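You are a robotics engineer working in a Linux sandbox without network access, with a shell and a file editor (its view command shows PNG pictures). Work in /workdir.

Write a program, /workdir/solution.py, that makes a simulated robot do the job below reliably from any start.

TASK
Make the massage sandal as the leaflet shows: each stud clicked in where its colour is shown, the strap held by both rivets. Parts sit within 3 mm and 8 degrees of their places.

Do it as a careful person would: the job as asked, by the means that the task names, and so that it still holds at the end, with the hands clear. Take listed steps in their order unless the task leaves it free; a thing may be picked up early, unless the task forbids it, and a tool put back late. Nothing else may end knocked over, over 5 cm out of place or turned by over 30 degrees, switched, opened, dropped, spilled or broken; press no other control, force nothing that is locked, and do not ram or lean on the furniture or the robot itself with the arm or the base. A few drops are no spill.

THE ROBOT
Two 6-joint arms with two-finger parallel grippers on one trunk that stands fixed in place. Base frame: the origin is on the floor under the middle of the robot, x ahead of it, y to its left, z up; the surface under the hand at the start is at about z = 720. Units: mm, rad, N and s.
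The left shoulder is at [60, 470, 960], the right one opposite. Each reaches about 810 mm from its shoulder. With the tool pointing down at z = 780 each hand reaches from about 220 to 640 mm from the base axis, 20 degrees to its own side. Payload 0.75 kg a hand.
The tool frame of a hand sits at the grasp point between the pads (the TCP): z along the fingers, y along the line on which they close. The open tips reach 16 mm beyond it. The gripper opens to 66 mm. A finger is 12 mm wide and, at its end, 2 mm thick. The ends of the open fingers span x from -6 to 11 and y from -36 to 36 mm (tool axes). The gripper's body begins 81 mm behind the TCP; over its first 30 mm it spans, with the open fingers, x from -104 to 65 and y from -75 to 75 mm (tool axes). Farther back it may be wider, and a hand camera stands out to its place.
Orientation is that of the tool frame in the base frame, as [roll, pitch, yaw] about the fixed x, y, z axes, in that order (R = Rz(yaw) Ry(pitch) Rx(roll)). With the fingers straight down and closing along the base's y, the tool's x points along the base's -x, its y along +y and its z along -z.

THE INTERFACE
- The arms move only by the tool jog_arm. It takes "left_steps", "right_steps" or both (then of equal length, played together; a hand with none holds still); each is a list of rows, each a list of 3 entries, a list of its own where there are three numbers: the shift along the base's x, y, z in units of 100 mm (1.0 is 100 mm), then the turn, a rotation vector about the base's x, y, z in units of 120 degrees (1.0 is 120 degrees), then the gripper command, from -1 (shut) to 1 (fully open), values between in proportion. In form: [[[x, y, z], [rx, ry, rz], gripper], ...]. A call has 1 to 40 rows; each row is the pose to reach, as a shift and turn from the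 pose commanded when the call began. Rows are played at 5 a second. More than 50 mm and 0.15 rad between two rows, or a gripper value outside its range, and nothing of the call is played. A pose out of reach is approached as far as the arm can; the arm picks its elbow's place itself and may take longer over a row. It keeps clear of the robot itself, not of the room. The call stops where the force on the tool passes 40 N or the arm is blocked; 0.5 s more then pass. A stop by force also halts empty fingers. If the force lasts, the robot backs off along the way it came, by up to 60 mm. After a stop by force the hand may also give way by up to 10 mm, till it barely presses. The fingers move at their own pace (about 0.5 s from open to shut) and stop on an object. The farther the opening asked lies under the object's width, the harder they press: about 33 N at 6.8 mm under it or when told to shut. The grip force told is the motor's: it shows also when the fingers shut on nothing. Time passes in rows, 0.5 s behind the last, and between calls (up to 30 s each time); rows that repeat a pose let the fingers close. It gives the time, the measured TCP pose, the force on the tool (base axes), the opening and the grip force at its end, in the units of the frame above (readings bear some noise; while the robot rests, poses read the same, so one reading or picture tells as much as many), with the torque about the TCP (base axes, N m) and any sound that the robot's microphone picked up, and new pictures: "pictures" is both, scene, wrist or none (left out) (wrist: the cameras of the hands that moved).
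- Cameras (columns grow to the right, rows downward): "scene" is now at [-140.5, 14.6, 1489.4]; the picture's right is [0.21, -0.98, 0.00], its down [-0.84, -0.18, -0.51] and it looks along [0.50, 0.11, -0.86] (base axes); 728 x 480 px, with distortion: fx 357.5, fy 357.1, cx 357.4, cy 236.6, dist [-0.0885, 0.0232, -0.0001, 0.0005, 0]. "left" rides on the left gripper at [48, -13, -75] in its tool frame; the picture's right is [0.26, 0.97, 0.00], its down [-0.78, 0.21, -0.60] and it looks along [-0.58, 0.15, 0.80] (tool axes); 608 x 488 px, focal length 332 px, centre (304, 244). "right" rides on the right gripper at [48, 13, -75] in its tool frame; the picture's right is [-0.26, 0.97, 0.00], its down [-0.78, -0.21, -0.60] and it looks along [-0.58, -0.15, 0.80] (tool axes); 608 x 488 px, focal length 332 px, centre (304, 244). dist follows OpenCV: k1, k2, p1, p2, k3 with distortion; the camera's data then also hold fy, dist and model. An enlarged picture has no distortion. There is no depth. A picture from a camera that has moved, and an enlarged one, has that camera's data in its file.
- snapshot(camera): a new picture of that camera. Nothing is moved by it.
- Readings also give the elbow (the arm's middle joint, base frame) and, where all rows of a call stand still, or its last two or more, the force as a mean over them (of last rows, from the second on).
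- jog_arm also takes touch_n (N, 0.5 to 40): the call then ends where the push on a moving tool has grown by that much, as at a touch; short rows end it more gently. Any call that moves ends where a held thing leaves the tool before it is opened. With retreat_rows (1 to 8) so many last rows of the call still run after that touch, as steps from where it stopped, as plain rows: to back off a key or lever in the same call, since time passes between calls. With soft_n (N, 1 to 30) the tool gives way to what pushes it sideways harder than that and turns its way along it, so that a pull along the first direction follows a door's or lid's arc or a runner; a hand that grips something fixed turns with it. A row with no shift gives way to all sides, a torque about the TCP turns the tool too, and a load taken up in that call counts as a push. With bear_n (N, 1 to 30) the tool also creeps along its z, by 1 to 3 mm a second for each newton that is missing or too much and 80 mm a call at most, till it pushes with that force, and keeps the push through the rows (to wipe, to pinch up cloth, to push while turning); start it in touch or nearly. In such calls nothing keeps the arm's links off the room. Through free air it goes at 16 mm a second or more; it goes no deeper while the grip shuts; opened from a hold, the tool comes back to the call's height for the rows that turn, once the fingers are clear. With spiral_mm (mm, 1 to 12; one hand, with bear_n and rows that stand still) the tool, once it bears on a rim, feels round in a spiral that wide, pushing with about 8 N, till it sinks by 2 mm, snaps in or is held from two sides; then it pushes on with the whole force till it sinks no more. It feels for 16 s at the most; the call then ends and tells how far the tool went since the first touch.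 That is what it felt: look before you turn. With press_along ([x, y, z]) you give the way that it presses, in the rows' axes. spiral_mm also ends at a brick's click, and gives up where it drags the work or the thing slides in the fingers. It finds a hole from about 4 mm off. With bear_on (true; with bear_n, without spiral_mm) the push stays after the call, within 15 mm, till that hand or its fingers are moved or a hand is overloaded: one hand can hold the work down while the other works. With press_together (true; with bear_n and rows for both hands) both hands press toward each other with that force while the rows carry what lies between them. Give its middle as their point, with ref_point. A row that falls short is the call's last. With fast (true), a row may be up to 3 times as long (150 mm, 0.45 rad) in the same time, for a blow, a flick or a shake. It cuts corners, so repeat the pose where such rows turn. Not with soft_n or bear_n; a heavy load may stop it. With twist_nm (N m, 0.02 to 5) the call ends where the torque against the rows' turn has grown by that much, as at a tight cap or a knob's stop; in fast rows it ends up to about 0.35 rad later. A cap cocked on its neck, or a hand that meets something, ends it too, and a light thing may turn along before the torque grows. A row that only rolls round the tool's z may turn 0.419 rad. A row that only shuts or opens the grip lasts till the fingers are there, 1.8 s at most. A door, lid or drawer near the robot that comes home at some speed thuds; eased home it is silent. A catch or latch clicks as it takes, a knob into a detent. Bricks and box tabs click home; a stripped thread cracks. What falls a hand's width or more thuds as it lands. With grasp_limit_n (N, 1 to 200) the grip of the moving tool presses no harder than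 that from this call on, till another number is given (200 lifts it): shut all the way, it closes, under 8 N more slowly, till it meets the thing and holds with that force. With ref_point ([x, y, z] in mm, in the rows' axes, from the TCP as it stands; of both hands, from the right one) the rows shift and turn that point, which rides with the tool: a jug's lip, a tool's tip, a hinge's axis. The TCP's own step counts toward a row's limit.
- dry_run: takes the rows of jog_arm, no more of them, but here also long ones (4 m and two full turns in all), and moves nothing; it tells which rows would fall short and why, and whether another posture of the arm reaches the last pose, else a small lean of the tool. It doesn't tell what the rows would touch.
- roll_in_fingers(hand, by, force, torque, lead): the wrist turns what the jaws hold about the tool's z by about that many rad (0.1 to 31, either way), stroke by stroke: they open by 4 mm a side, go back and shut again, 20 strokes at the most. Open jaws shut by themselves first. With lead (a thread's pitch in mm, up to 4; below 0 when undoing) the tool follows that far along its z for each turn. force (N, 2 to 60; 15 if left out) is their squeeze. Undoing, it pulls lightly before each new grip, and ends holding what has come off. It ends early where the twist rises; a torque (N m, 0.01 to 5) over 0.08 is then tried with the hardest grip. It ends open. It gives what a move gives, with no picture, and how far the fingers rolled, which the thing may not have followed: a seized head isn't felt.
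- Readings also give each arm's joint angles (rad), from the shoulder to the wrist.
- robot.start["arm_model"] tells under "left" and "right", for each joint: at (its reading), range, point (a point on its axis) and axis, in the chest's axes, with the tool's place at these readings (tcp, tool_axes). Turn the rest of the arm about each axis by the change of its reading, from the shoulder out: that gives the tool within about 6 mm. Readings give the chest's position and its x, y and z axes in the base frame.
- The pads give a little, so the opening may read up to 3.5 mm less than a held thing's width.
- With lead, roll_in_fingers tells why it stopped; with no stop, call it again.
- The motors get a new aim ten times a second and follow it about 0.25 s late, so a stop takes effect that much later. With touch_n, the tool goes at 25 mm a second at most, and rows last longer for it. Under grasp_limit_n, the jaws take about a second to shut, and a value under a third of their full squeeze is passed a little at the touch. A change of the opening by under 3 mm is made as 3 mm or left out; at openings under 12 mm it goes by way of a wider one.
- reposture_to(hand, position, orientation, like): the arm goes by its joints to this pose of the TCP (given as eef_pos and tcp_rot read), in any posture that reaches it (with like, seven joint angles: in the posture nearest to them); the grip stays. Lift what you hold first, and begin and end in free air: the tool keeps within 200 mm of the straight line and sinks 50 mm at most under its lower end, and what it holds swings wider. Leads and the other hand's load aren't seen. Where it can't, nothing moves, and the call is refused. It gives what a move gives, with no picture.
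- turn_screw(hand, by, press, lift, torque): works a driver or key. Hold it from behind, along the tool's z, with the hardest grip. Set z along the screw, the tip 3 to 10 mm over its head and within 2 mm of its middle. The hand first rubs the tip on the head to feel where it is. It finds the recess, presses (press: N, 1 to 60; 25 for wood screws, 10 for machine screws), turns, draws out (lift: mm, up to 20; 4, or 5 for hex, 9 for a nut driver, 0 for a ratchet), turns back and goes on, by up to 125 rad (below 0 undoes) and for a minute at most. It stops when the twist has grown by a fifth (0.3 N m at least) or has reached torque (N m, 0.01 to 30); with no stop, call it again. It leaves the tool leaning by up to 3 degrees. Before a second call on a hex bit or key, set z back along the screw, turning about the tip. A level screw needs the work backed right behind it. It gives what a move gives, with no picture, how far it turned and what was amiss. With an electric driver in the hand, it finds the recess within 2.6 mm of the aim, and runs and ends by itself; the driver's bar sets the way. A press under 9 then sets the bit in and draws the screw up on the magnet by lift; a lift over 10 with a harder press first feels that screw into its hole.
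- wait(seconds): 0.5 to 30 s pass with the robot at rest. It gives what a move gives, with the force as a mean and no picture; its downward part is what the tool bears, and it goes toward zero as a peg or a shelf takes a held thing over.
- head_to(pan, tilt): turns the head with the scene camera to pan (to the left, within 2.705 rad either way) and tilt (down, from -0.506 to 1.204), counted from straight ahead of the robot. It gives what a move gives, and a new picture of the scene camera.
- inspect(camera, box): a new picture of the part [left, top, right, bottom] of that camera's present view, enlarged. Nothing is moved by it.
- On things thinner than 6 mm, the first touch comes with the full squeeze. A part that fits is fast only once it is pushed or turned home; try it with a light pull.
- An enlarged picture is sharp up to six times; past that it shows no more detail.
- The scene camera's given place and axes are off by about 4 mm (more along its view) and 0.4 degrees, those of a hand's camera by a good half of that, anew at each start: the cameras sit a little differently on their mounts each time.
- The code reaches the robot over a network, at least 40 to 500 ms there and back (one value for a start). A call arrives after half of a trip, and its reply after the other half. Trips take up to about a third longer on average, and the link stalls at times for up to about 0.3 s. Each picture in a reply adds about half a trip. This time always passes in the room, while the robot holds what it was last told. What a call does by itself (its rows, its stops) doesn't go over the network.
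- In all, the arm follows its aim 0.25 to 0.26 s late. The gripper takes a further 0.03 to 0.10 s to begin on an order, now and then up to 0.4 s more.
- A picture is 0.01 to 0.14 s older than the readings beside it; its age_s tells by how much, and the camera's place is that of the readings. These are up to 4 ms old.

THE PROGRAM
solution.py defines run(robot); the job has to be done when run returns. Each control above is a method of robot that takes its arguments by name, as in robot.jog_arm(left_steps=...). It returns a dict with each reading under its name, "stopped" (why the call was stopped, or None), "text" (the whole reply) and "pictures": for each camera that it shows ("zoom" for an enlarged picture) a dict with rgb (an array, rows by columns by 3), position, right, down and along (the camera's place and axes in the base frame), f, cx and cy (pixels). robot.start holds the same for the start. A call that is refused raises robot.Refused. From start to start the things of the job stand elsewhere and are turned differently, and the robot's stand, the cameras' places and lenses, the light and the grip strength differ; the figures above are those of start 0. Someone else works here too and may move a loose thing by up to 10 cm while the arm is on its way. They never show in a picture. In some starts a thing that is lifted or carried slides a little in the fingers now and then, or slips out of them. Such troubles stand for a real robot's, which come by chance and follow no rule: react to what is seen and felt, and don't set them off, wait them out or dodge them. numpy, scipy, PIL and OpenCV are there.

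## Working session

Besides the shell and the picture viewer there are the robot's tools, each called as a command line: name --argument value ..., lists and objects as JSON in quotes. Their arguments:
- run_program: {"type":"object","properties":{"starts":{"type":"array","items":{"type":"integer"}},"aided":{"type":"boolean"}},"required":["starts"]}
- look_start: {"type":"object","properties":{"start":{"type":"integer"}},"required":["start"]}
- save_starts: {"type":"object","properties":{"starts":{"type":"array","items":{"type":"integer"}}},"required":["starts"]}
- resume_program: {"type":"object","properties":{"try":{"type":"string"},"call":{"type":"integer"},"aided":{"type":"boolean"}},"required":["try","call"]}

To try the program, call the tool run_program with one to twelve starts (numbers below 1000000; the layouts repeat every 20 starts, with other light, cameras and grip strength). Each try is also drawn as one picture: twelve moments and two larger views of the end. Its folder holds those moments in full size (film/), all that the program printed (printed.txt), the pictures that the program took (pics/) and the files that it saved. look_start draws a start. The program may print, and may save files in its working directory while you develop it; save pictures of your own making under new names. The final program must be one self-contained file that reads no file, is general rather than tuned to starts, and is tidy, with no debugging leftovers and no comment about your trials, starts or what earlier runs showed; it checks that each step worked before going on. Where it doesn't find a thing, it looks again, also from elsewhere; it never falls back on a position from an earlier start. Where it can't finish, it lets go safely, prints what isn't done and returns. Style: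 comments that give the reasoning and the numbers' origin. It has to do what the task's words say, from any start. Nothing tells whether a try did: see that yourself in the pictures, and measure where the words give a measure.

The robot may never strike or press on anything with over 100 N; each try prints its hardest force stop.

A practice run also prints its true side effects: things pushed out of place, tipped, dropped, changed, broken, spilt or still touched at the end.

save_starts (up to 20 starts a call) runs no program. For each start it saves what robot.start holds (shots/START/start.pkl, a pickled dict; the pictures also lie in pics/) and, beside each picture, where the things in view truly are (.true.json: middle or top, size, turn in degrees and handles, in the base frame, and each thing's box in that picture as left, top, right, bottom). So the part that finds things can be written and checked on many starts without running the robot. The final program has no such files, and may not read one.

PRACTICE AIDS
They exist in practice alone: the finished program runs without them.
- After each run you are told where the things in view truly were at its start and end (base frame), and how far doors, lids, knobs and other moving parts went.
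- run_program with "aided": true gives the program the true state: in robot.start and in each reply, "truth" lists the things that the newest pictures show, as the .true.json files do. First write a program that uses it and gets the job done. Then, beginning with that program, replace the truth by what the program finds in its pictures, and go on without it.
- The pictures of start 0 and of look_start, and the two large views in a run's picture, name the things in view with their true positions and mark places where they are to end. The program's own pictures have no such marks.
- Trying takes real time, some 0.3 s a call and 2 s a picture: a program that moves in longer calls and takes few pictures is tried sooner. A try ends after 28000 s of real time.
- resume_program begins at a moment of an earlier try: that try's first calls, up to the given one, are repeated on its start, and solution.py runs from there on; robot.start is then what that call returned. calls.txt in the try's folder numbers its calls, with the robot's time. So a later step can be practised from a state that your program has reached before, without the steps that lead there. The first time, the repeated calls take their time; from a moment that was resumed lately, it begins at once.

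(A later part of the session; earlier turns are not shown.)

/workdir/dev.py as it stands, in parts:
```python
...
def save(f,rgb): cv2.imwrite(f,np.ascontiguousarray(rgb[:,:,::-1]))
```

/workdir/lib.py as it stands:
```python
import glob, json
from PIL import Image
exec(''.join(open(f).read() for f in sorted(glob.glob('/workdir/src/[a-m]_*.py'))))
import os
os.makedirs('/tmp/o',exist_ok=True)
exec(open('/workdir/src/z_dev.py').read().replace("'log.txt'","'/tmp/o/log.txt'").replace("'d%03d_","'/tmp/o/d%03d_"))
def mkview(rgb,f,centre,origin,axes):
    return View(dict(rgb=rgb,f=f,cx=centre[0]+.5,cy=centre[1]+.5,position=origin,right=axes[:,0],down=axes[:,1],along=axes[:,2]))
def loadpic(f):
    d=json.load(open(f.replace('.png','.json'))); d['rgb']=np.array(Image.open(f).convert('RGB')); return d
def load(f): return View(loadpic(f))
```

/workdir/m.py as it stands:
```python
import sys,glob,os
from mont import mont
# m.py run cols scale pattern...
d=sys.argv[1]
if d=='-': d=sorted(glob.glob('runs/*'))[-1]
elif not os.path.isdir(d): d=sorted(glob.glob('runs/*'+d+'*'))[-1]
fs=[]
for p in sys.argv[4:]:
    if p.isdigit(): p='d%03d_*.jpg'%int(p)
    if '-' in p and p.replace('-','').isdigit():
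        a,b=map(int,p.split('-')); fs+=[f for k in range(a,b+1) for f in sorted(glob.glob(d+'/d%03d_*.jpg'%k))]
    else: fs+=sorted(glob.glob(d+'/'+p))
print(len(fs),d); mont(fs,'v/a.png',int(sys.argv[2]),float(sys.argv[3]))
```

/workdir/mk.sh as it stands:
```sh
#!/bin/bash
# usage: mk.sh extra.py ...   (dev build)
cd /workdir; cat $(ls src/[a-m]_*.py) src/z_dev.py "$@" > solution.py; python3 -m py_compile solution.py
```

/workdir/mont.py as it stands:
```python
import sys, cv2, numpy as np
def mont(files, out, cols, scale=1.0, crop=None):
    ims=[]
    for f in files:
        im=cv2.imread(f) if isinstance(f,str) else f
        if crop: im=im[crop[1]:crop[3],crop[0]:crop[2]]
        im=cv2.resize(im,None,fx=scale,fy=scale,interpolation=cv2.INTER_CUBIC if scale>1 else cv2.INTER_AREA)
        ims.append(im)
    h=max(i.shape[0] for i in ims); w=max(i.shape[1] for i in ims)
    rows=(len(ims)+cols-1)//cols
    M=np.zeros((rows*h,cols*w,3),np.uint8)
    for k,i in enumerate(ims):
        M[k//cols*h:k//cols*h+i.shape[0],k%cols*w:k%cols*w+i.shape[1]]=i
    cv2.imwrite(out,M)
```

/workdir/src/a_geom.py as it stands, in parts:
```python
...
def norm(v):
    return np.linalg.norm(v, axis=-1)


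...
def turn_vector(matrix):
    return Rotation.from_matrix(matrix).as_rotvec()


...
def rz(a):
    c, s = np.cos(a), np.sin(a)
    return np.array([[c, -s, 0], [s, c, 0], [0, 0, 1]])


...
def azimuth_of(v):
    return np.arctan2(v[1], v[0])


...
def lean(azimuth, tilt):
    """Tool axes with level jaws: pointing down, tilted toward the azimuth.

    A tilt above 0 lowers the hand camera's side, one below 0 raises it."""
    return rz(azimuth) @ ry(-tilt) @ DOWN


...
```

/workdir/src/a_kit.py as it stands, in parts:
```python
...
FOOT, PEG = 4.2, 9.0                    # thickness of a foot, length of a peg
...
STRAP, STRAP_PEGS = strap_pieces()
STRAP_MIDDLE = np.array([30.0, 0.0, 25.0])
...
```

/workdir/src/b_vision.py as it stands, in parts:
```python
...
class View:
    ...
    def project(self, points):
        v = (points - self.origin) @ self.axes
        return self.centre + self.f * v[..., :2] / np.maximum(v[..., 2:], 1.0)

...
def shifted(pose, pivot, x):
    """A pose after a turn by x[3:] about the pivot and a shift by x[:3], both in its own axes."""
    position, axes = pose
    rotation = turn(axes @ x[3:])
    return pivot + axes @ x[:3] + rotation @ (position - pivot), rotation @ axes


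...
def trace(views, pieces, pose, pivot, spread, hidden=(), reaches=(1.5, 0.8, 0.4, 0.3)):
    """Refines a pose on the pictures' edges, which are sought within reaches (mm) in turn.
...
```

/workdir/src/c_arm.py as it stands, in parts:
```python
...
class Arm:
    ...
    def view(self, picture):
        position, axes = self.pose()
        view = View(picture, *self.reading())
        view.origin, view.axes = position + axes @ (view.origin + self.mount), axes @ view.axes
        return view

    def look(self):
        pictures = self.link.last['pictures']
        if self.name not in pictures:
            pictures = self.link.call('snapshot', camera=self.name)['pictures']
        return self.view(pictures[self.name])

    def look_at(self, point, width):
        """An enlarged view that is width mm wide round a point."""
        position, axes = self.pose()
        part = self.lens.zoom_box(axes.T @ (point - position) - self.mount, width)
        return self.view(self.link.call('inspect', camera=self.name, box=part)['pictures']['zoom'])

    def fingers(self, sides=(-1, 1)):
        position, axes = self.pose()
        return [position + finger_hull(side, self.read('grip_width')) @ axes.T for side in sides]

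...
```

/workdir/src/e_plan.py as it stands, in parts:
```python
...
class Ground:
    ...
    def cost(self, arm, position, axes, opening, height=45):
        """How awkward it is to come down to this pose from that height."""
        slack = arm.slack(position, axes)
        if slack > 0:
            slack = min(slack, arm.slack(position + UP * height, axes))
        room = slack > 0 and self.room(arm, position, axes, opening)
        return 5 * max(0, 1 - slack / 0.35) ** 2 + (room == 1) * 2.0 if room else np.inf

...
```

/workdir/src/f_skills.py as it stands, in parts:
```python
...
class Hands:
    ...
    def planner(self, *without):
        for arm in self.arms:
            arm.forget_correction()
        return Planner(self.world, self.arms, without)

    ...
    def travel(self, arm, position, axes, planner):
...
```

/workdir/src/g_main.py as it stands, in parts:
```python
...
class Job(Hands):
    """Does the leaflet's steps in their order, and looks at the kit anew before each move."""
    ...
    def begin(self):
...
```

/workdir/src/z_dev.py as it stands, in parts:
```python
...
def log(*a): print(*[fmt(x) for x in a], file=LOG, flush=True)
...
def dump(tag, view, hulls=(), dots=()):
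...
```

```bash
cd /workdir; cut -c1-220 runs/020_start1/log.txt
```

```text
calibrate left [-1.99, 0.78, 0.33] 57
calibrate right [2.51, -1.23, -1.71] 60
--- step 12.4 0.66
sole 0.89 16 16 [473.8, -0.7, 753.2] [0.2, 0.0, -89.8] ([472.0, 0.0, 742.0], -90.0, 0)
   strap fits [(1285, 340), (1260, 160)] [np.float64(0.676056338028169), np.float64(0.15126050420168066)]
strap [347.4, 54.1, 754.6] [2.1, 1.6, -17.2] ([339.0, 54.0, 763.0], -18.0, 0)
    d1 strap
    d2 tile
    d3 tile
    d4 tile
parts [('re', 494, 321, 739), ('re', 419, 209, 754), ('re', 541, -207, 739), ('bl', 384, 156, 739), ('bl', 420, -206, 754), ('bl', 420, 259, 753), ('ye', 370, 258, 754), ('ye', 518, -244, 738), ('ye', 436, -300, 739), ('
    arrived right [-4.8, -3.2, -12.4] [-0.14, 1.19, 0.1]
    d5 examine yellow 0.54
examine yellow 0.54 [437.8, -305.9, 739.4] [0.07, -0.98, 0.2] 730.0 seen-off [-4.7, -4.0, -0.9] ([434.0, -305.0, 738.0], 5.0, 90)
    arrived right [-0.66, -0.41, -0.29] [1.87, 2.21, -0.16]
    d6 examine yellow 0.41
examine yellow 0.41 [523.0, -240.2, 738.0] [0.58, 0.81, -0.0] 730.0 seen-off [-5.7, -8.6, -0.6] ([517.0, -245.0, 738.0], -35.0, 90)
    arrived right [3.7, 0.1, 2.2] [-0.3, -0.36, 0.03]
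    d7 examine brass 0.61
examine brass 0.61 [313.9, -241.4, 736.2] [0.31, -0.95, 0.0] 730.0 seen-off [-2.5, -5.6, -5.5] ([310.0, -242.0, 736.0], 19.0, 90)
    arrived right [-4.8, 0.7, -8.2] [0.98, 1.25, 0.03]
    d8 examine red 0.74
examine red 0.74 [546.7, -208.1, 740.0] [1.0, -0.06, -0.0] 730.0 seen-off [-4.8, -7.2, -0.4] ([540.0, -210.0, 740.0], 88.0, 90)
    arrived right [0.12, -2.64, 0.31] [-0.36, 0.15, -0.19]
    d9 examine blue 0.62
examine blue 0.62 [423.4, -208.1, 745.0] [-0.0, -0.0, -1.0] 745.0 seen-off [-2.0, -8.1, -7.1] ([420.0, -210.0, 746.0], -90.0, 0)
    arrived right [0.5, -0.1, 4.6] [0.14, -0.27, -0.02]
    d10 examine brass 0.58
examine brass 0.58 [338.2, -176.3, 736.2] [-0.07, 1.0, -0.0] 730.0 seen-off [-0.1, -12.4, -9.5] ([335.0, -180.0, 736.0], 5.0, 90)
    arrived left [-5.7, 6.9, -14.8] [0.82, 0.47, 0.1]
    d11 examine blue 0.51
examine blue 0.51 [389.7, 153.7, 736.5] [0.78, -0.62, -0.0] 730.0 seen-off [-9.0, -3.5, 0.5] ([384.0, 155.0, 736.0], 49.0, 90)
    arrived left [-1.8, -3.9, 3.8] [3.7, 1.0, -0.1]
    d12 examine yellow 0.50
examine yellow 0.5 [537.2, 178.1, 738.0] [-0.98, -0.21, 0.0] 730.0 seen-off [-3.8, -3.1, 0.6] ([537.0, 178.0, 738.0], -80.0, 90)
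    arrived left [0.2, 1.1, -4.9] [0.21, 0.86, 0.27]
    d13 examine red 0.28
examine red 0.28 [422.3, 210.3, 745.0] [-0.0, -0.0, -1.0] 745.0 seen-off [-2.4, -3.3, 0.1] ([420.0, 210.0, 747.0], -90.0, 0)
    arrived left [-0.7, 0.8, 5.1] [-0.18, -0.36, -0.2]
    d14 examine yellow 0.28
examine yellow 0.28 [372.5, 260.1, 745.0] [-0.0, -0.0, -1.0] 745.0 seen-off [-1.9, -3.4, 2.7] ([370.0, 260.0, 746.0], -90.0, 0)
    arrived left [-2.65, -1.02, -2.79] [-0.24, -0.2, -0.24]
    d15 examine blue 0.38
examine blue 0.38 [423.1, 260.6, 745.0] [-0.0, -0.0, -1.0] 745.0 seen-off [-2.9, -3.3, -5.3] ([420.0, 260.0, 746.0], -90.0, 0)
    arrived left [1.47, -0.99, -0.89] [0.1, 0.2, 0.05]
    d16 examine red 0.27
examine red 0.27 [490.0, 319.3, 739.0] [-0.0, -0.0, -1.0] 730.0 seen-off [-1.11, -2.54, -0.42] ([488.0, 319.0, 741.0], 81.0, 0)
options [('re', np.float64(2.0)), ('re', np.float64(2.0)), ('re', np.float64(inf)), ('bl', np.float64(inf)), ('bl', np.float64(1.9)), ('bl', np.float64(2.3)), ('ye', np.float64(2.0)), ('ye', inf), ('ye', np.float64(inf))
PICK right blue [423.4, -208.1, 745.0] [-0.0, -0.0, -1.0] tool [-0.09, 0.33, -0.94] angle 20.0
    arrived right [-8.4, -1.3, -11.4] [-0.06, 2.29, -0.49]
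    d17 part
    part [-5.4, -2.8, 2.2] [-0.06, 0.2, -0.98] [77.0, 0.0] [67.0, 0.0]
      miss [1.2, -0.4, -4.0]
    d18 part
    part [0.1, 1.77, -1.83] [-0.03, 0.01, -1.0] [67.0, 11.0] [67.0, 0.0]
    grip miss [5.9, -1.7, 19.0]
      miss [1.4, -0.22, 1.38]
      miss [-0.36, -0.83, 1.18]
      miss [0.27, 0.9, 1.38]
    d19 part
    part [0.59, 0.85, -0.35] [-0.03, 0.03, -1.0] [67.0, 15.0] [67.0, 0.0]
    grip miss [-0.97, -1.37, -0.1]
      miss [-1.3, 1.03, -0.37]
      miss [-0.73, 0.76, -0.07]
      miss [0.17, 0.46, 0.23]
    d20 part
    part [-0.44, -0.3, -0.01] [-0.03, 0.03, -1.0] [67.0, 15.0] [67.0, 0.0]
    grip miss [-0.16, 0.14, -0.17]
  [shut] 106.5 [423.5, -208.5, 765.3] F [4.5, 1.4, 0.0] w 11.4  
    d21 held
    held [5.8, -0.3, 18.4] 19.33 0.02 [41.0, 15.0] [37.0, 10.0] 1
USE blue 19.33 1.82 9 0.0
    arrived right [2.6, -2.9, -4.8] [-4.7, 1.5, -0.4]
    spots 10 [np.int64(6), np.int64(12), np.int64(13), np.int64(9), np.int64(7)]
    d22 sole
    sole [0.9, -6.1, 0.3] [-0.88, 0.84, -1.41] 151 151.0
      miss [1.79, -1.2, -1.67]
    d23 held
    held [5.9, -0.3, 19.6] 19.37 0.03 [43.0, 15.0] [41.0, 15.0] 1
    d24 sole
    sole [0.07, 0.2, -0.25] [-0.07, 0.09, 0.01] 212 212.0
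    d25 close
    tip [-1.6, 1.1, 13.7] [-0.0, 0.01, -1.0]
      miss [-0.44, 2.02, 1.66]
      miss [-0.95, 0.28, 0.26]
      miss [0.02, 1.42, 0.76]
    d26 held
    held [5.6, 0.2, 19.0] 19.62 0.03 [40.0, 16.0] [37.0, 16.0] 1
    d27 sole
    sole [0.02, 0.02, 0.02] [-0.02, -0.09, 0.02] 187 187.0
    d28 close
    tip [0.1, -0.9, 3.1] [-0.01, -0.0, -1.0]
      miss [-0.52, -0.29, -0.71]
      miss [0.04, 0.27, 0.69]
    d29 held
    held [5.6, 0.3, 18.7] 19.94 0.03 [40.0, 16.0] [37.0, 16.0] 1
    d30 sole
    sole [-0.04, 0.15, 0.26] [-0.01, -0.04, -0.01] 173 167.0
    d31 close
    tip [-0.1, -0.29, 2.31] [-0.01, -0.0, -1.0]
  [stroke 1.6] 129.9 [481.2, -112.0, 780.9] F [-1.3, -0.7, 5.1] w 11.4  
  [bear 6.7] 131.9 [480.2, -112.5, 775.8] F [-0.2, -0.3, 1.1] w 11.4  
  [seated 8.0] 133.5 [480.9, -112.1, 774.5] F [-3.0, -3.5, 8.3] w 11.4  
    HEARD ['heard: snap']
  [press 7] 135.7 [481.1, -112.3, 773.1] F [-7.8, -8.8, 19.9] w 11.4  heard: snap
  [let off] 137.3 [481.1, -112.1, 772.8] F [-2.5, -2.0, 15.0] w 11.4  
SET blue 9 True 9.68 ([478.0, -114.0, 755.0], 166.0, 1)
--- step 141.3 5.6
sole 0.88 16 16 [473.8, -0.5, 753.3] [0.2, 0.0, -89.7] ([472.0, 0.0, 742.0], -90.0, 0)
   strap fits [(1283, 340), (1258, 160)] [np.float64(0.6695156695156695), np.float64(0.18376068376068377)]
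strap [347.5, 54.1, 754.3] [2.1, 1.6, -17.3] ([339.0, 54.0, 763.0], -18.0, 0)
    d32 strap
    d33 tile
    d34 tile
    d35 tile
parts [('re', 490, 319, 744), ('re', 540, -207, 740), ('re', 422, 210, 750), ('bl', 385, 156, 736), ('bl', 423, 260, 750), ('ye', 372, 260, 750), ('ye', 437, -300, 738), ('ye', 519, -244, 738), ('ye', 542, 179, 738), ('b
tow? 8.03 [(np.float64(8.0), 'right', 9)]
    arrived right [-3.6, -0.5, -17.1] [-0.62, 1.0, -0.12]
    d36 part
    part [-2.7, -3.9, 1.1] [0.11, 0.03, -0.99] [76.0, 0.0] [69.0, 0.0]
      miss [0.1, 1.7, -6.0]
      miss [-0.71, -0.35, -1.74]
    d37 part
    part [0.95, 0.81, -0.97] [0.06, 0.01, -1.0] [67.0, 6.0] [67.0, 3.0]
    grip miss [2.7, 0.3, 16.5]
      miss [1.46, 0.31, 1.76]
      miss [1.16, 0.21, 0.96]
      miss [-0.42, -1.08, -1.94]
    d38 part
    part [0.59, 0.15, -0.48] [0.03, 0.0, -1.0] [67.0, 9.0] [67.0, 0.0]
    grip miss [0.45, -0.85, 1.26]
      miss [0.17, -1.4, 0.78]
      miss [0.32, 0.83, 2.18]
      miss [-0.95, -0.46, -1.02]
    d39 part
    part [0.37, 0.0, -0.12] [0.02, 0.0, -1.0] [66.0, 10.0] [66.0, 0.0]
    grip miss [-0.75, 0.38, -0.64]
  [shut] 178.8 [482.3, -112.6, 773.1] F [3.9, 2.0, 0.3] w 11.4  
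  [pulled [-53.+43.j -44.-74.j   9.-11.j]] 181.6 [433.4, -74.2, 773.3] F [2.5, 1.0, 0.6] w 11.4  
sole 0.89 13 14 [453.5, 35.8, 753.8] [0.1, -0.1, -104.8] ([453.0, 36.0, 742.0], -105.0, 0)
  [pulled [-33.-37.j -17.-40.j]] 185.1 [397.7, -107.3, 773.0] F [4.6, 5.0, 0.1] w 11.4  
sole 0.85 13 13 [433.5, -1.1, 753.8] [0.1, -0.0, -113.2] ([433.0, -1.0, 742.0], -113.0, 0)
  [pulled [-17.-40.j]] 188.1 [378.2, -147.9, 776.0] F [3.7, 5.1, -5.3] w 11.4  
sole 0.86 13 13 [416.2, -42.4, 753.9] [-0.3, -0.5, -113.8] ([414.0, -43.0, 744.0], -114.0, 1)
--- step 192.6 8.96
sole 0.87 16 16 [415.5, -42.6, 753.3] [0.1, 0.1, -113.9] ([414.0, -43.0, 742.0], -114.0, 0)
   strap fits [(1260, 160), (1227, 340)] [np.float64(0.3120567375886525), np.float64(0.5141242937853108)]
strap [352.3, 51.8, 760.7] [0.9, -3.6, -17.4] ([339.0, 54.0, 763.0], -18.0, 0)
    d40 strap
    d41 tile
    d42 tile
    d43 tile
parts [('re', 490, 319, 744), ('re', 422, 210, 750), ('re', 540, -207, 740), ('bl', 385, 156, 736), ('bl', 423, 260, 750), ('ye', 372, 260, 750), ('ye', 437, -300, 738), ('ye', 519, -244, 738), ('ye', 542, 179, 738), ('b
tow? 0.38 [(np.float64(0.4), 'right', 9)]
options [('re', np.float64(1.8)), ('re', np.float64(1.8)), ('re', np.float64(3.6)), ('bl', np.float64(1.4)), ('bl', np.float64(2.2)), ('ye', np.float64(2.1)), ('ye', np.float64(1.6)), ('ye', np.float64(inf)), ('ye', np.f
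PICK left blue [389.7, 153.7, 736.5] [0.78, -0.62, -0.0] tool [0.0, 0.0, -1.0] angle -90.0
    arrived left [-6.9, 4.5, -12.5] [1.13, 0.64, -0.12]
    d44 part
    part [-6.4, -1.7, 0.1] [0.79, -0.61, 0.01] [67.0, 30.0] [67.0, 30.0]
      miss [-0.8, 2.1, -9.1]
      miss [0.57, 1.14, -0.37]
    d45 part
    part [0.44, 0.9, 0.27] [0.79, -0.62, 0.01] [66.0, 25.0] [66.0, 25.0]
    grip miss [0.5, 2.2, 14.1]
      miss [1.73, -2.01, 2.4]
      miss [-0.9, 0.41, 0.6]
      miss [-0.15, -1.53, 2.01]
    d46 part
    part [0.15, 0.48, 0.46] [0.79, -0.61, -0.0] [66.0, 24.0] [66.0, 24.0]
    grip miss [-0.88, -0.63, -1.18]
      miss [-0.13, 0.9, 0.57]
      miss [0.57, 0.4, 0.07]
    d47 part
    part [0.26, -0.28, -0.53] [0.79, -0.61, -0.0] [66.0, 24.0] [66.0, 24.0]
    grip miss [-0.58, 0.62, 0.44]
  [shut] 228.4 [388.2, 154.1, 749.2] F [5.8, -4.6, 0.0] w 11.4  
    d48 held
    held [-2.6, 0.1, 14.8] -81.15 0.01 [41.0, 0.0] [33.0, 0.0] 1
USE blue -81.15 inf None None
LAY 3.47 [341.4, 152.5, 736.5] [0.87, 0.5, 0.0] [0.13, 0.08, -0.99]
    arrived left [2.7, -2.9, 5.7] [3.4, -1.4, -0.4]
  [laid] 240.1 [337.1, 152.2, 755.6] F [0.3, -0.3, 1.9] w 11.4  
clicked {9}
```

```bash
cd /workdir; cat > exp/e15.py <<'EOF'
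def run(robot):
  try:
    job = Job(robot); job.begin(); job.look(); w = job.world
    L, A = job.arms; out = []
    mid = w.strap[0] + w.strap[1] @ STRAP_MIDDLE
    yaw = azimuth_of(w.strap[1][:, 0])
    pl = job.planner()
    for az in range(0, 360, 45):
        best = None
        for arm in job.arms:
            for tilt in (0.45, 0.3, 0.15):
                R = lean(yaw + np.radians(az), tilt)
                cam = R @ arm.lens.axes[:, 2]
                P = mid - cam * 185 - R @ arm.lens.origin
                c = pl.ground.cost(arm, P, R, 66, 0) - tilt * 5
                if best is None or c < best[0]: best = c, arm, P, R
        c, arm, P, R = best
        log('az', az, c, arm.name)
        if c == np.inf: continue
        job.travel(arm, P, R, pl)
        v = arm.look_at(mid, 170)
        pose, shown, good = trace([v], STRAP + STRAP_PEGS, w.strap, mid, (10, 10, 10, .06, .06, .06), arm.fingers(), (12, 8, 5, 3, 2, 1))
        dump('strap', v, arm.fingers()); log(pose[0], np.degrees(turn_vector(pose[1])), shown.sum(), good.sum())
        out.append((v.rgb.astype(np.uint8), v.f, v.centre, v.origin, v.axes, pose, arm.fingers()))
    pickle.dump(out, open('shots.pkl', 'wb'))
  except Exception: log(traceback.format_exc())
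EOF
./mk.sh exp/e15.py
```

```text
(no output)
```

run_program --starts '[1]' --aided true

```text
start 1: the program ran to its end; ended at 87 s after 34 calls; force stops 0; side effects: none; picture: runs/021_start1/film.png
truly, at the start (base frame, mm): wooden sandal sole middle [472.0, 0.0, 742.0], turned -90.0 degrees; black sandal strap middle [339.0, 54.0, 763.0], turned -18.0 degrees; large red massage stud middle [420.0, 210.0, 747.0], turned -90.0 degrees; medium yellow massage stud middle [370.0, 260.0, 746.0], turned -90.0 degrees; small blue massage stud middle [420.0, -210.0, 746.0], turned -90.0 degrees; large red massage stud middle [540.0, -210.0, 740.0], turned 88.0 degrees; medium yellow massage stud middle [537.0, 178.0, 738.0], turned -80.0 degrees; small blue massage stud middle [384.0, 155.0, 736.0], turned 49.0 degrees; medium yellow massage stud middle [517.0, -245.0, 738.0], turned -35.0 degrees; large red massage stud middle [488.0, 319.0, 741.0], turned 81.0 degrees; medium yellow massage stud middle [434.0, -305.0, 738.0], turned 5.0 degrees; small blue massage stud middle [420.0, 260.0, 746.0], turned -90.0 degrees; brass rivet middle [335.0, -180.0, 736.0], turned 5.0 degrees; brass rivet middle [310.0, -242.0, 736.0], turned 19.0 degrees; grey work board middle [410.0, 0.0, 732.0], turned -90.0 degrees
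truly, at the end (base frame, mm): wooden sandal sole middle [472.0, 0.0, 742.0], turned -90.0 degrees; black sandal strap middle [339.0, 54.0, 763.0], turned -18.0 degrees; large red massage stud middle [420.0, 210.0, 747.0], turned -90.0 degrees; medium yellow massage stud middle [370.0, 260.0, 746.0], turned -90.0 degrees; small blue massage stud middle [420.0, -210.0, 746.0], turned -90.0 degrees; large red massage stud middle [540.0, -210.0, 740.0], turned 88.0 degrees; medium yellow massage stud middle [517.0, -245.0, 738.0], turned -35.0 degrees; medium yellow massage stud middle [434.0, -305.0, 738.0], turned 5.0 degrees; brass rivet middle [335.0, -180.0, 736.0], turned 5.0 degrees; brass rivet middle [310.0, -242.0, 736.0], turned 19.0 degrees; grey work board middle [410.0, 0.0, 732.0], turned -90.0 degrees
```

```bash
cd /workdir; tail -n +9 runs/021_start1/log.txt | cut -c1-200; python3 m.py - 3 0.8 5-12
```

```text
    d4 tile
parts [('re', 419, 209, 754), ('re', 494, 321, 739), ('re', 541, -208, 739), ('bl', 384, 156, 738), ('bl', 420, -206, 754), ('bl', 420, 259, 754), ('ye', 370, 258, 754), ('ye', 541, 178, 739), ('ye', 
az 0 -1.47 left
    arrived left [4.0, 15.6, -5.8] [1.88, -0.81, 1.3]
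    d5 strap
[316.3, 64.6, 738.5] [-0.6, 3.7, -14.6] 491 84.0
az 45 -2.19 left
    arrived left [-1.14, 0.17, -2.33] [0.3, -0.75, -0.49]
    d6 strap
[312.4, 61.1, 734.8] [0.9, 1.1, -10.8] 515 118.0
az 90 -1.3 right
    arrived right [-6.7, -7.0, -17.1] [-0.86, 1.28, -0.3]
    d7 strap
[319.1, 56.2, 732.8] [1.8, 0.6, -19.1] 369 117.0
az 135 -2.25 right
    arrived right [-2.5, 0.5, 3.9] [0.97, 2.73, 0.16]
    d8 strap
[314.3, 62.1, 736.8] [1.0, 1.7, -19.2] 415 142.0
az 180 1.05 left
    arrived left [-4.6, 7.6, -20.4] [2.19, 2.45, 0.15]
    d9 strap
[363.3, 37.5, 772.0] [-6.4, 3.6, -10.3] 217 62.0
az 225 -2.0 left
    arrived left [-4.1, -3.4, 4.4] [1.73, -0.95, 0.51]
    d10 strap
[309.9, 45.2, 738.2] [-9.1, -3.3, -11.2] 414 140.0
az 270 -2.25 left
    arrived left [3.6, -1.2, 6.3] [0.34, -0.84, -0.34]
    d11 strap
[322.2, 53.4, 740.1] [3.1, -3.4, -16.0] 393 104.0
az 315 -0.75 left
    arrived left [-0.8, 5.3, -1.1] [2.81, -0.81, -0.43]
    d12 strap
[320.3, 60.2, 743.2] [0.8, -4.8, -16.7] 544 98.0
8 runs/021_start1
```

View /workdir/v/a.png

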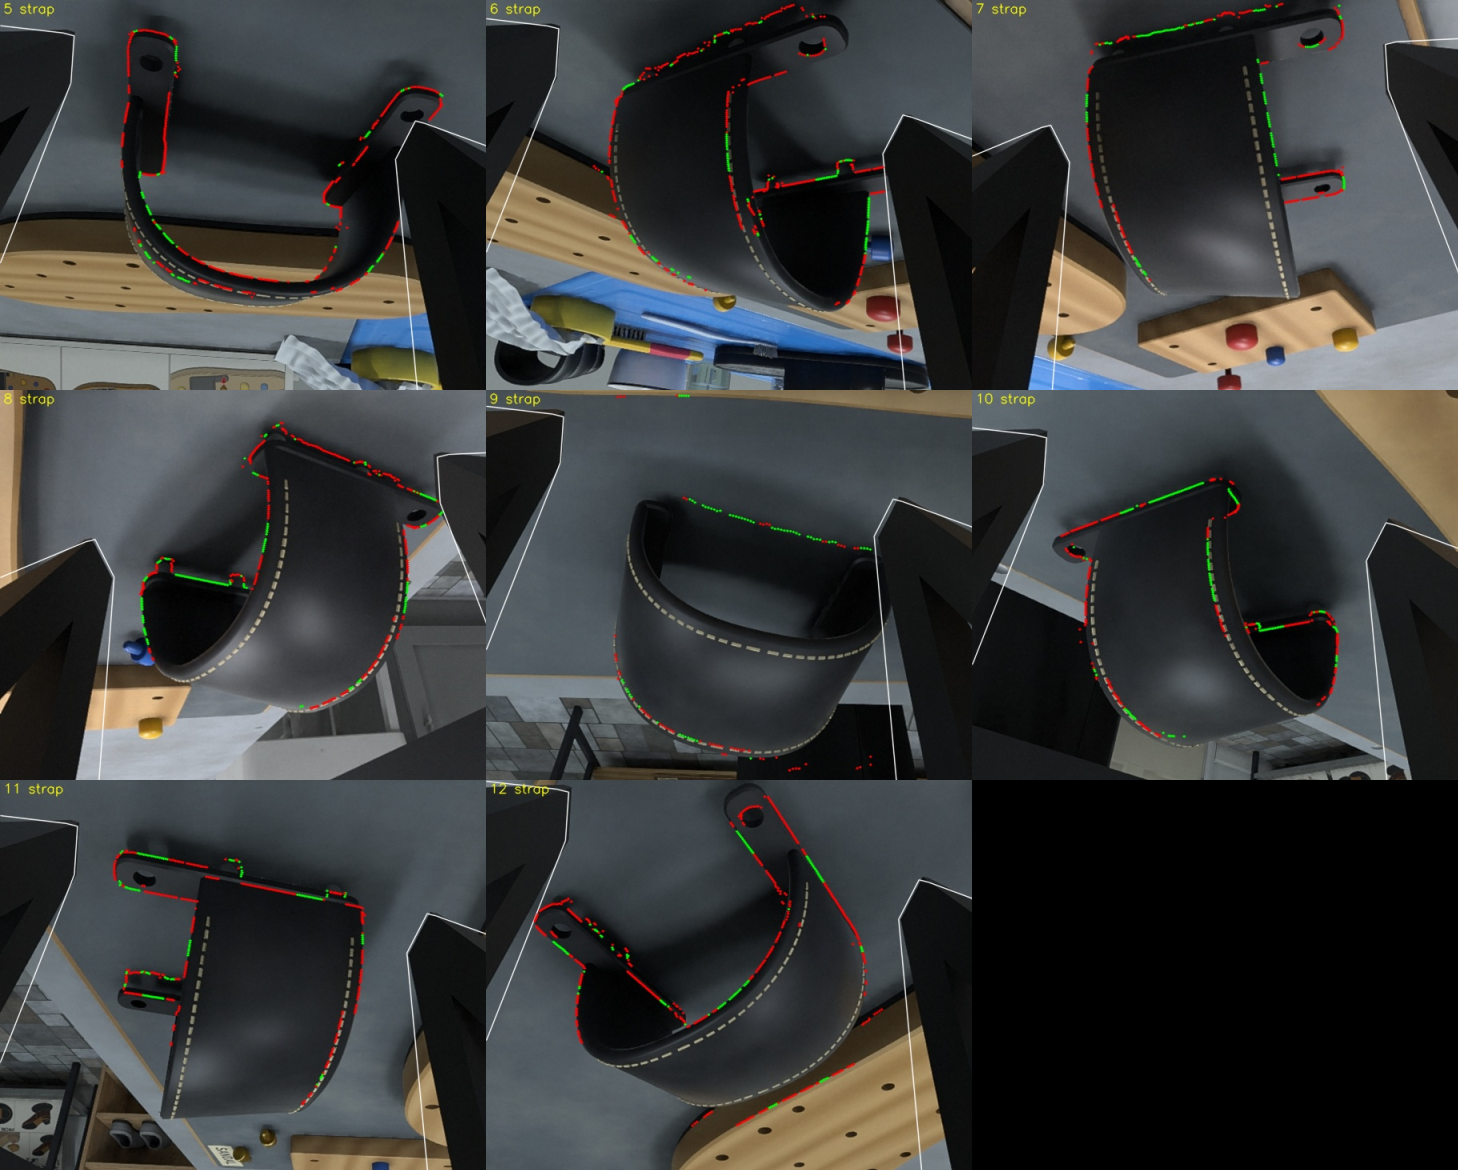

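```bash
cd /workdir; cat > t_s1.py <<'EOF'
from lib import *
S=pickle.load(open('runs/021_start1/shots.pkl','rb'))
ims=[]
for k in (0,2,6,7):
    im=S[k][0].astype(float)/255
    im=(np.clip(im*2.2,0,1)**0.6*255).astype(np.uint8)
    im=cv2.resize(im,None,fx=1.4,fy=1.4,interpolation=cv2.INTER_CUBIC)
    ims.append(im)
Image.fromarray(np.vstack([np.hstack(ims[:2]),np.hstack(ims[2:])])).save('v/a.png')
EOF
python3 t_s1.py
```

```text
(no output)
```

View /workdir/v/a.png

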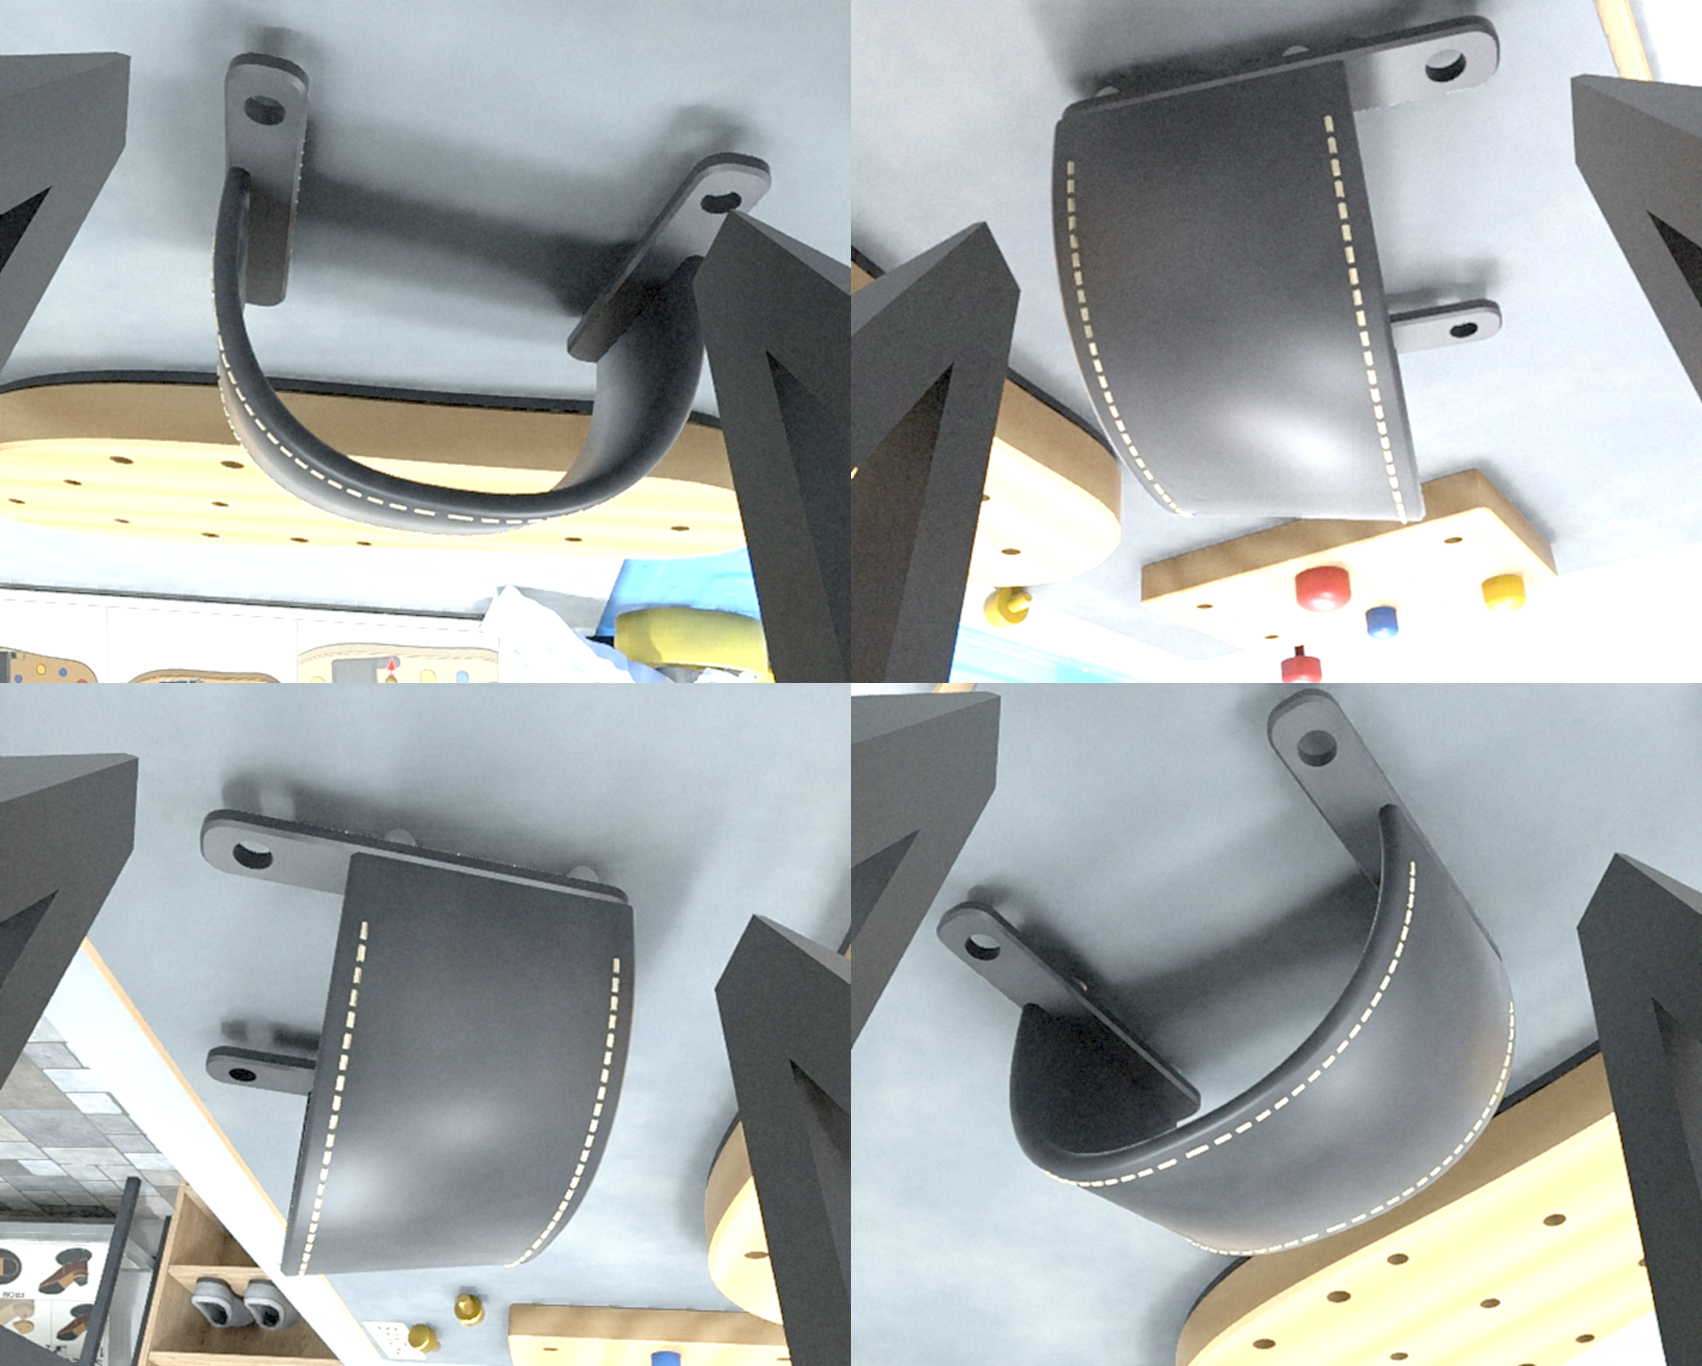

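```bash
cd /workdir; cat > t_s2.py <<'EOF'
from lib import *
S=pickle.load(open('runs/021_start1/shots.pkl','rb'))
def stitches(view, scale):
    light = cv2.GaussianBlur(view.rgb[..., :2].mean(2), (0, 0), 0.6)
    size = 2 * int(1.1 * scale) + 3
    ground = cv2.morphologyEx(light, cv2.MORPH_OPEN, cv2.getStructuringElement(cv2.MORPH_ELLIPSE, (size, size)))
    ridge = np.log((light + 10) / (ground + 10))
    peak = cv2.dilate(ridge, np.ones((size, size)))
    warm = cv2.GaussianBlur(view.rgb[..., 0] - view.rgb[..., 2], (0, 0), 0.8)
    n, lab, st, c = cv2.connectedComponentsWithStats(((ridge > 0.25) & (ridge > 0.62 * peak)).astype(np.uint8))
    out=[]
    for k in range(1,n):
        m=lab==k
        if 0.2*scale**2 < st[k,4] < 7*scale**2 and warm[m].mean()>3 and ground[m].mean()<110:
            w=ridge[m]; p=np.argwhere(m)[:,::-1]; out.append(np.average(p,0,w))
    return np.array(out)
ims=[];D=[]
for k,(rgb,f,c,o,ax,pose,fing) in enumerate(S):
    v=mkview(rgb,f,c,o,ax); p=stitches(v,f/170); D.append(p)
    im=cv2.resize((np.clip(rgb/255*1.6,0,1)**0.7*255).astype(np.uint8),None,fx=1,fy=1)
    for q in p: cv2.circle(im,tuple(np.int32(q).tolist()),4,(255,0,0),1)
    ims.append(im)
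ims.append(ims[0]*0)
Image.fromarray(np.vstack([np.hstack(ims[i:i+3]) for i in (0,3,6)])).save('v/a.png')
pickle.dump(D,open('/tmp/o/dash.pkl','wb'))
EOF
python3 t_s2.py
```

```text
(no output)
```

View /workdir/v/a.png

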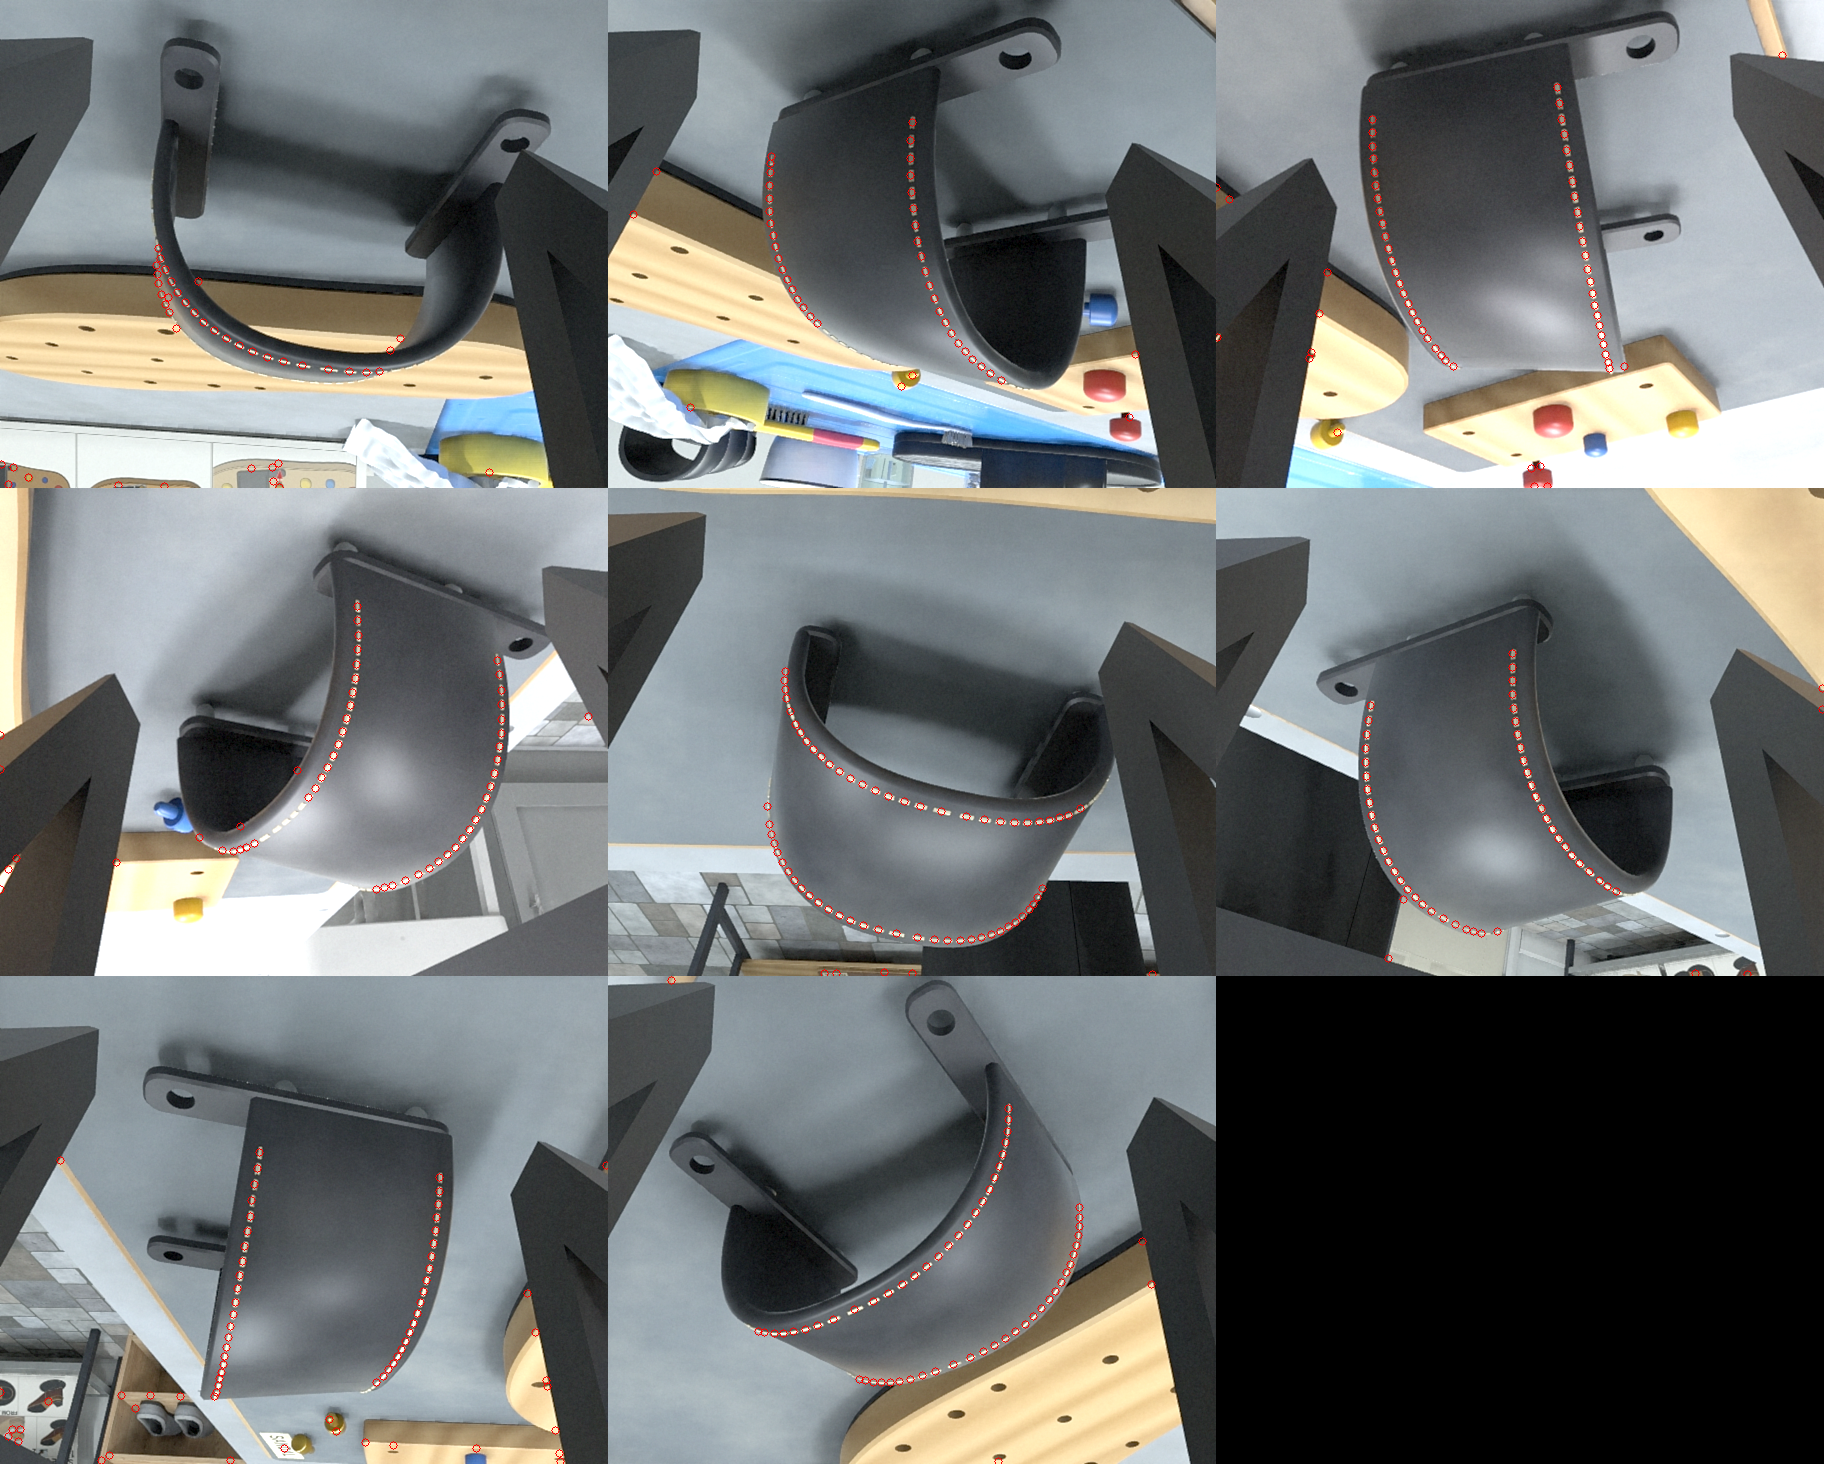

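```bash
cd /workdir; cat > t_s3.py <<'EOF'
from lib import *
from scipy.optimize import least_squares
np.set_printoptions(precision=2,suppress=True,linewidth=160)
S=pickle.load(open('runs/021_start1/shots.pkl','rb')); D=pickle.load(open('/tmp/o/dash.pkl','rb'))
V=[mkview(*s[:5]) for s in S]
starts={1:(-1,(304,121),(162,157)),2:(-1,(341,87),(156,119)),3:(-1,(497,171),(358,117)),5:(1,(154,217),(297,165)),6:(1,(260,176),(440,202)),7:(1,(401,132),(471,231))}
lugs=[(1,-1,(407,57)),(2,-1,(424,46)),(2,1,(437,235)),(3,-1,(521,156)),(5,1,(130,201)),(6,1,(180,122)),(6,-1,(173,279)),(7,1,(333,46)),(7,-1,(93,185))]
N=17; obs=[]
for k,(side,*st) in starts.items():
    for s,p in enumerate(st):
        P=D[k]; i=norm(P-p).argmin(); ch=[P[i]]; d=np.array([0,13.])
        while len(ch)<N:
            e=norm(P-(ch[-1]+d)); j=e.argmin()
            if e[j]>(0.3*norm(d) if len(ch)>1 else 7) : break
            d=P[j]-ch[-1]; ch.append(P[j])
        print(k,s,len(ch)); obs+=[(k,side,s,i,q) for i,q in enumerate(ch)]
t=np.linspace(.15,1.4,N); X0=np.array([np.c_[np.full(N,u),45*np.cos(t),4+h*np.sin(t)] for u,h in((14,54),(57,43))])
P0=(np.array([317.,60,738]),rz(np.radians(-18)))
K=list(starts)
def unpack(x): return {k:shifted(P0,P0[0]+[25,-8,25],x[6*i:6*i+6]*[1,1,1,.01,.01,.01]) for i,k in enumerate(K)}, x[36:].reshape(2,N,3)
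def res(x):
    po,X=unpack(x); r=[]
    for k,side,s,i,q in obs: r.append(V[k].project(po[k][0]+po[k][1]@(X[s,i]*[1,side,1]))-q)
    for k,side,q in lugs: r.append((V[k].project(po[k][0]+po[k][1]@[-6,39*side,FOOT])-q)*.7)
    return np.r_[np.ravel(r),x[:36]*np.tile([.02]*3+[.05]*3,6)]
o=least_squares(res,np.r_[np.zeros(36),X0.ravel()],loss='soft_l1',max_nfev=40)
po,X=unpack(o.x); print(np.sqrt(np.mean(o.fun**2)),np.abs(o.fun).max()); print(o.fun[-36-18:-36]); print(o.x[:36].reshape(6,6)); print(np.hstack([X[0],X[1],np.r_[0,norm(np.diff(X[0],axis=0))][:,None],np.r_[0,norm(np.diff(X[1],axis=0))][:,None]]))
pickle.dump((po,X),open('/tmp/o/ba.pkl','wb'))
EOF
python3 t_s3.py
```

```text
1 0 17
1 1 16
2 0 17
2 1 17
3 0 17
3 1 16
5 0 17
5 1 17
6 0 17
6 1 17
7 0 17
7 1 17
0.28895943244453914 3.082223868151061
[ 0.75 -0.61  0.03 -0.74  0.35  0.2  -1.11 -0.84 -0.72  0.83  0.01  1.48 -0.01 -0.87  0.56  0.76  0.07  0.52]
[[-8.35  1.63 -1.6  -1.81  0.11  4.28]
 [ 4.06 -3.92 -2.   -2.83 -0.51 -1.32]
 [ 1.19 -1.95  0.8  -2.47  0.37  0.09]
 [ 3.35 -3.21  7.42 -1.11  0.55  2.61]
 [ 6.25 -0.72  7.06 -1.75  0.01  3.66]
 [ 0.15  1.08  2.43 -0.32 -0.07  4.29]]
[[13.99 44.68 18.44 55.42 44.67 15.3   0.    0.  ]
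 [14.11 44.15 22.46 55.51 44.1  18.77  4.06  3.51]
 [14.16 43.43 26.26 55.56 43.42 22.    3.87  3.3 ]
 [14.19 42.58 29.8  55.6  42.53 25.02  3.64  3.16]
 [14.3  41.5  33.14 55.67 41.44 27.89  3.52  3.06]
 [14.35 40.26 36.24 55.72 40.25 30.55  3.34  2.92]
 [14.44 38.87 39.17 55.75 38.83 33.02  3.25  2.84]
 [14.49 37.29 41.91 55.8  37.28 35.34  3.16  2.79]
 [14.54 35.55 44.46 55.85 35.51 37.53  3.09  2.82]
 [14.58 33.67 46.79 55.9  33.58 39.51  3.    2.76]
 [14.63 31.57 48.94 55.91 31.53 41.34  3.01  2.75]
 [14.68 29.34 50.9  55.96 29.24 43.01  2.96  2.83]
 [14.7  26.89 52.67 56.01 26.82 44.49  3.02  2.84]
 [14.74 24.31 54.22 56.02 24.28 45.78  3.01  2.86]
 [14.76 21.54 55.55 56.05 21.51 46.95  3.07  3.  ]
 [14.81 18.57 56.67 56.08 18.54 47.9   3.17  3.11]
 [14.85 15.44 57.56 56.16 15.34 48.6   3.26  3.28]]
```

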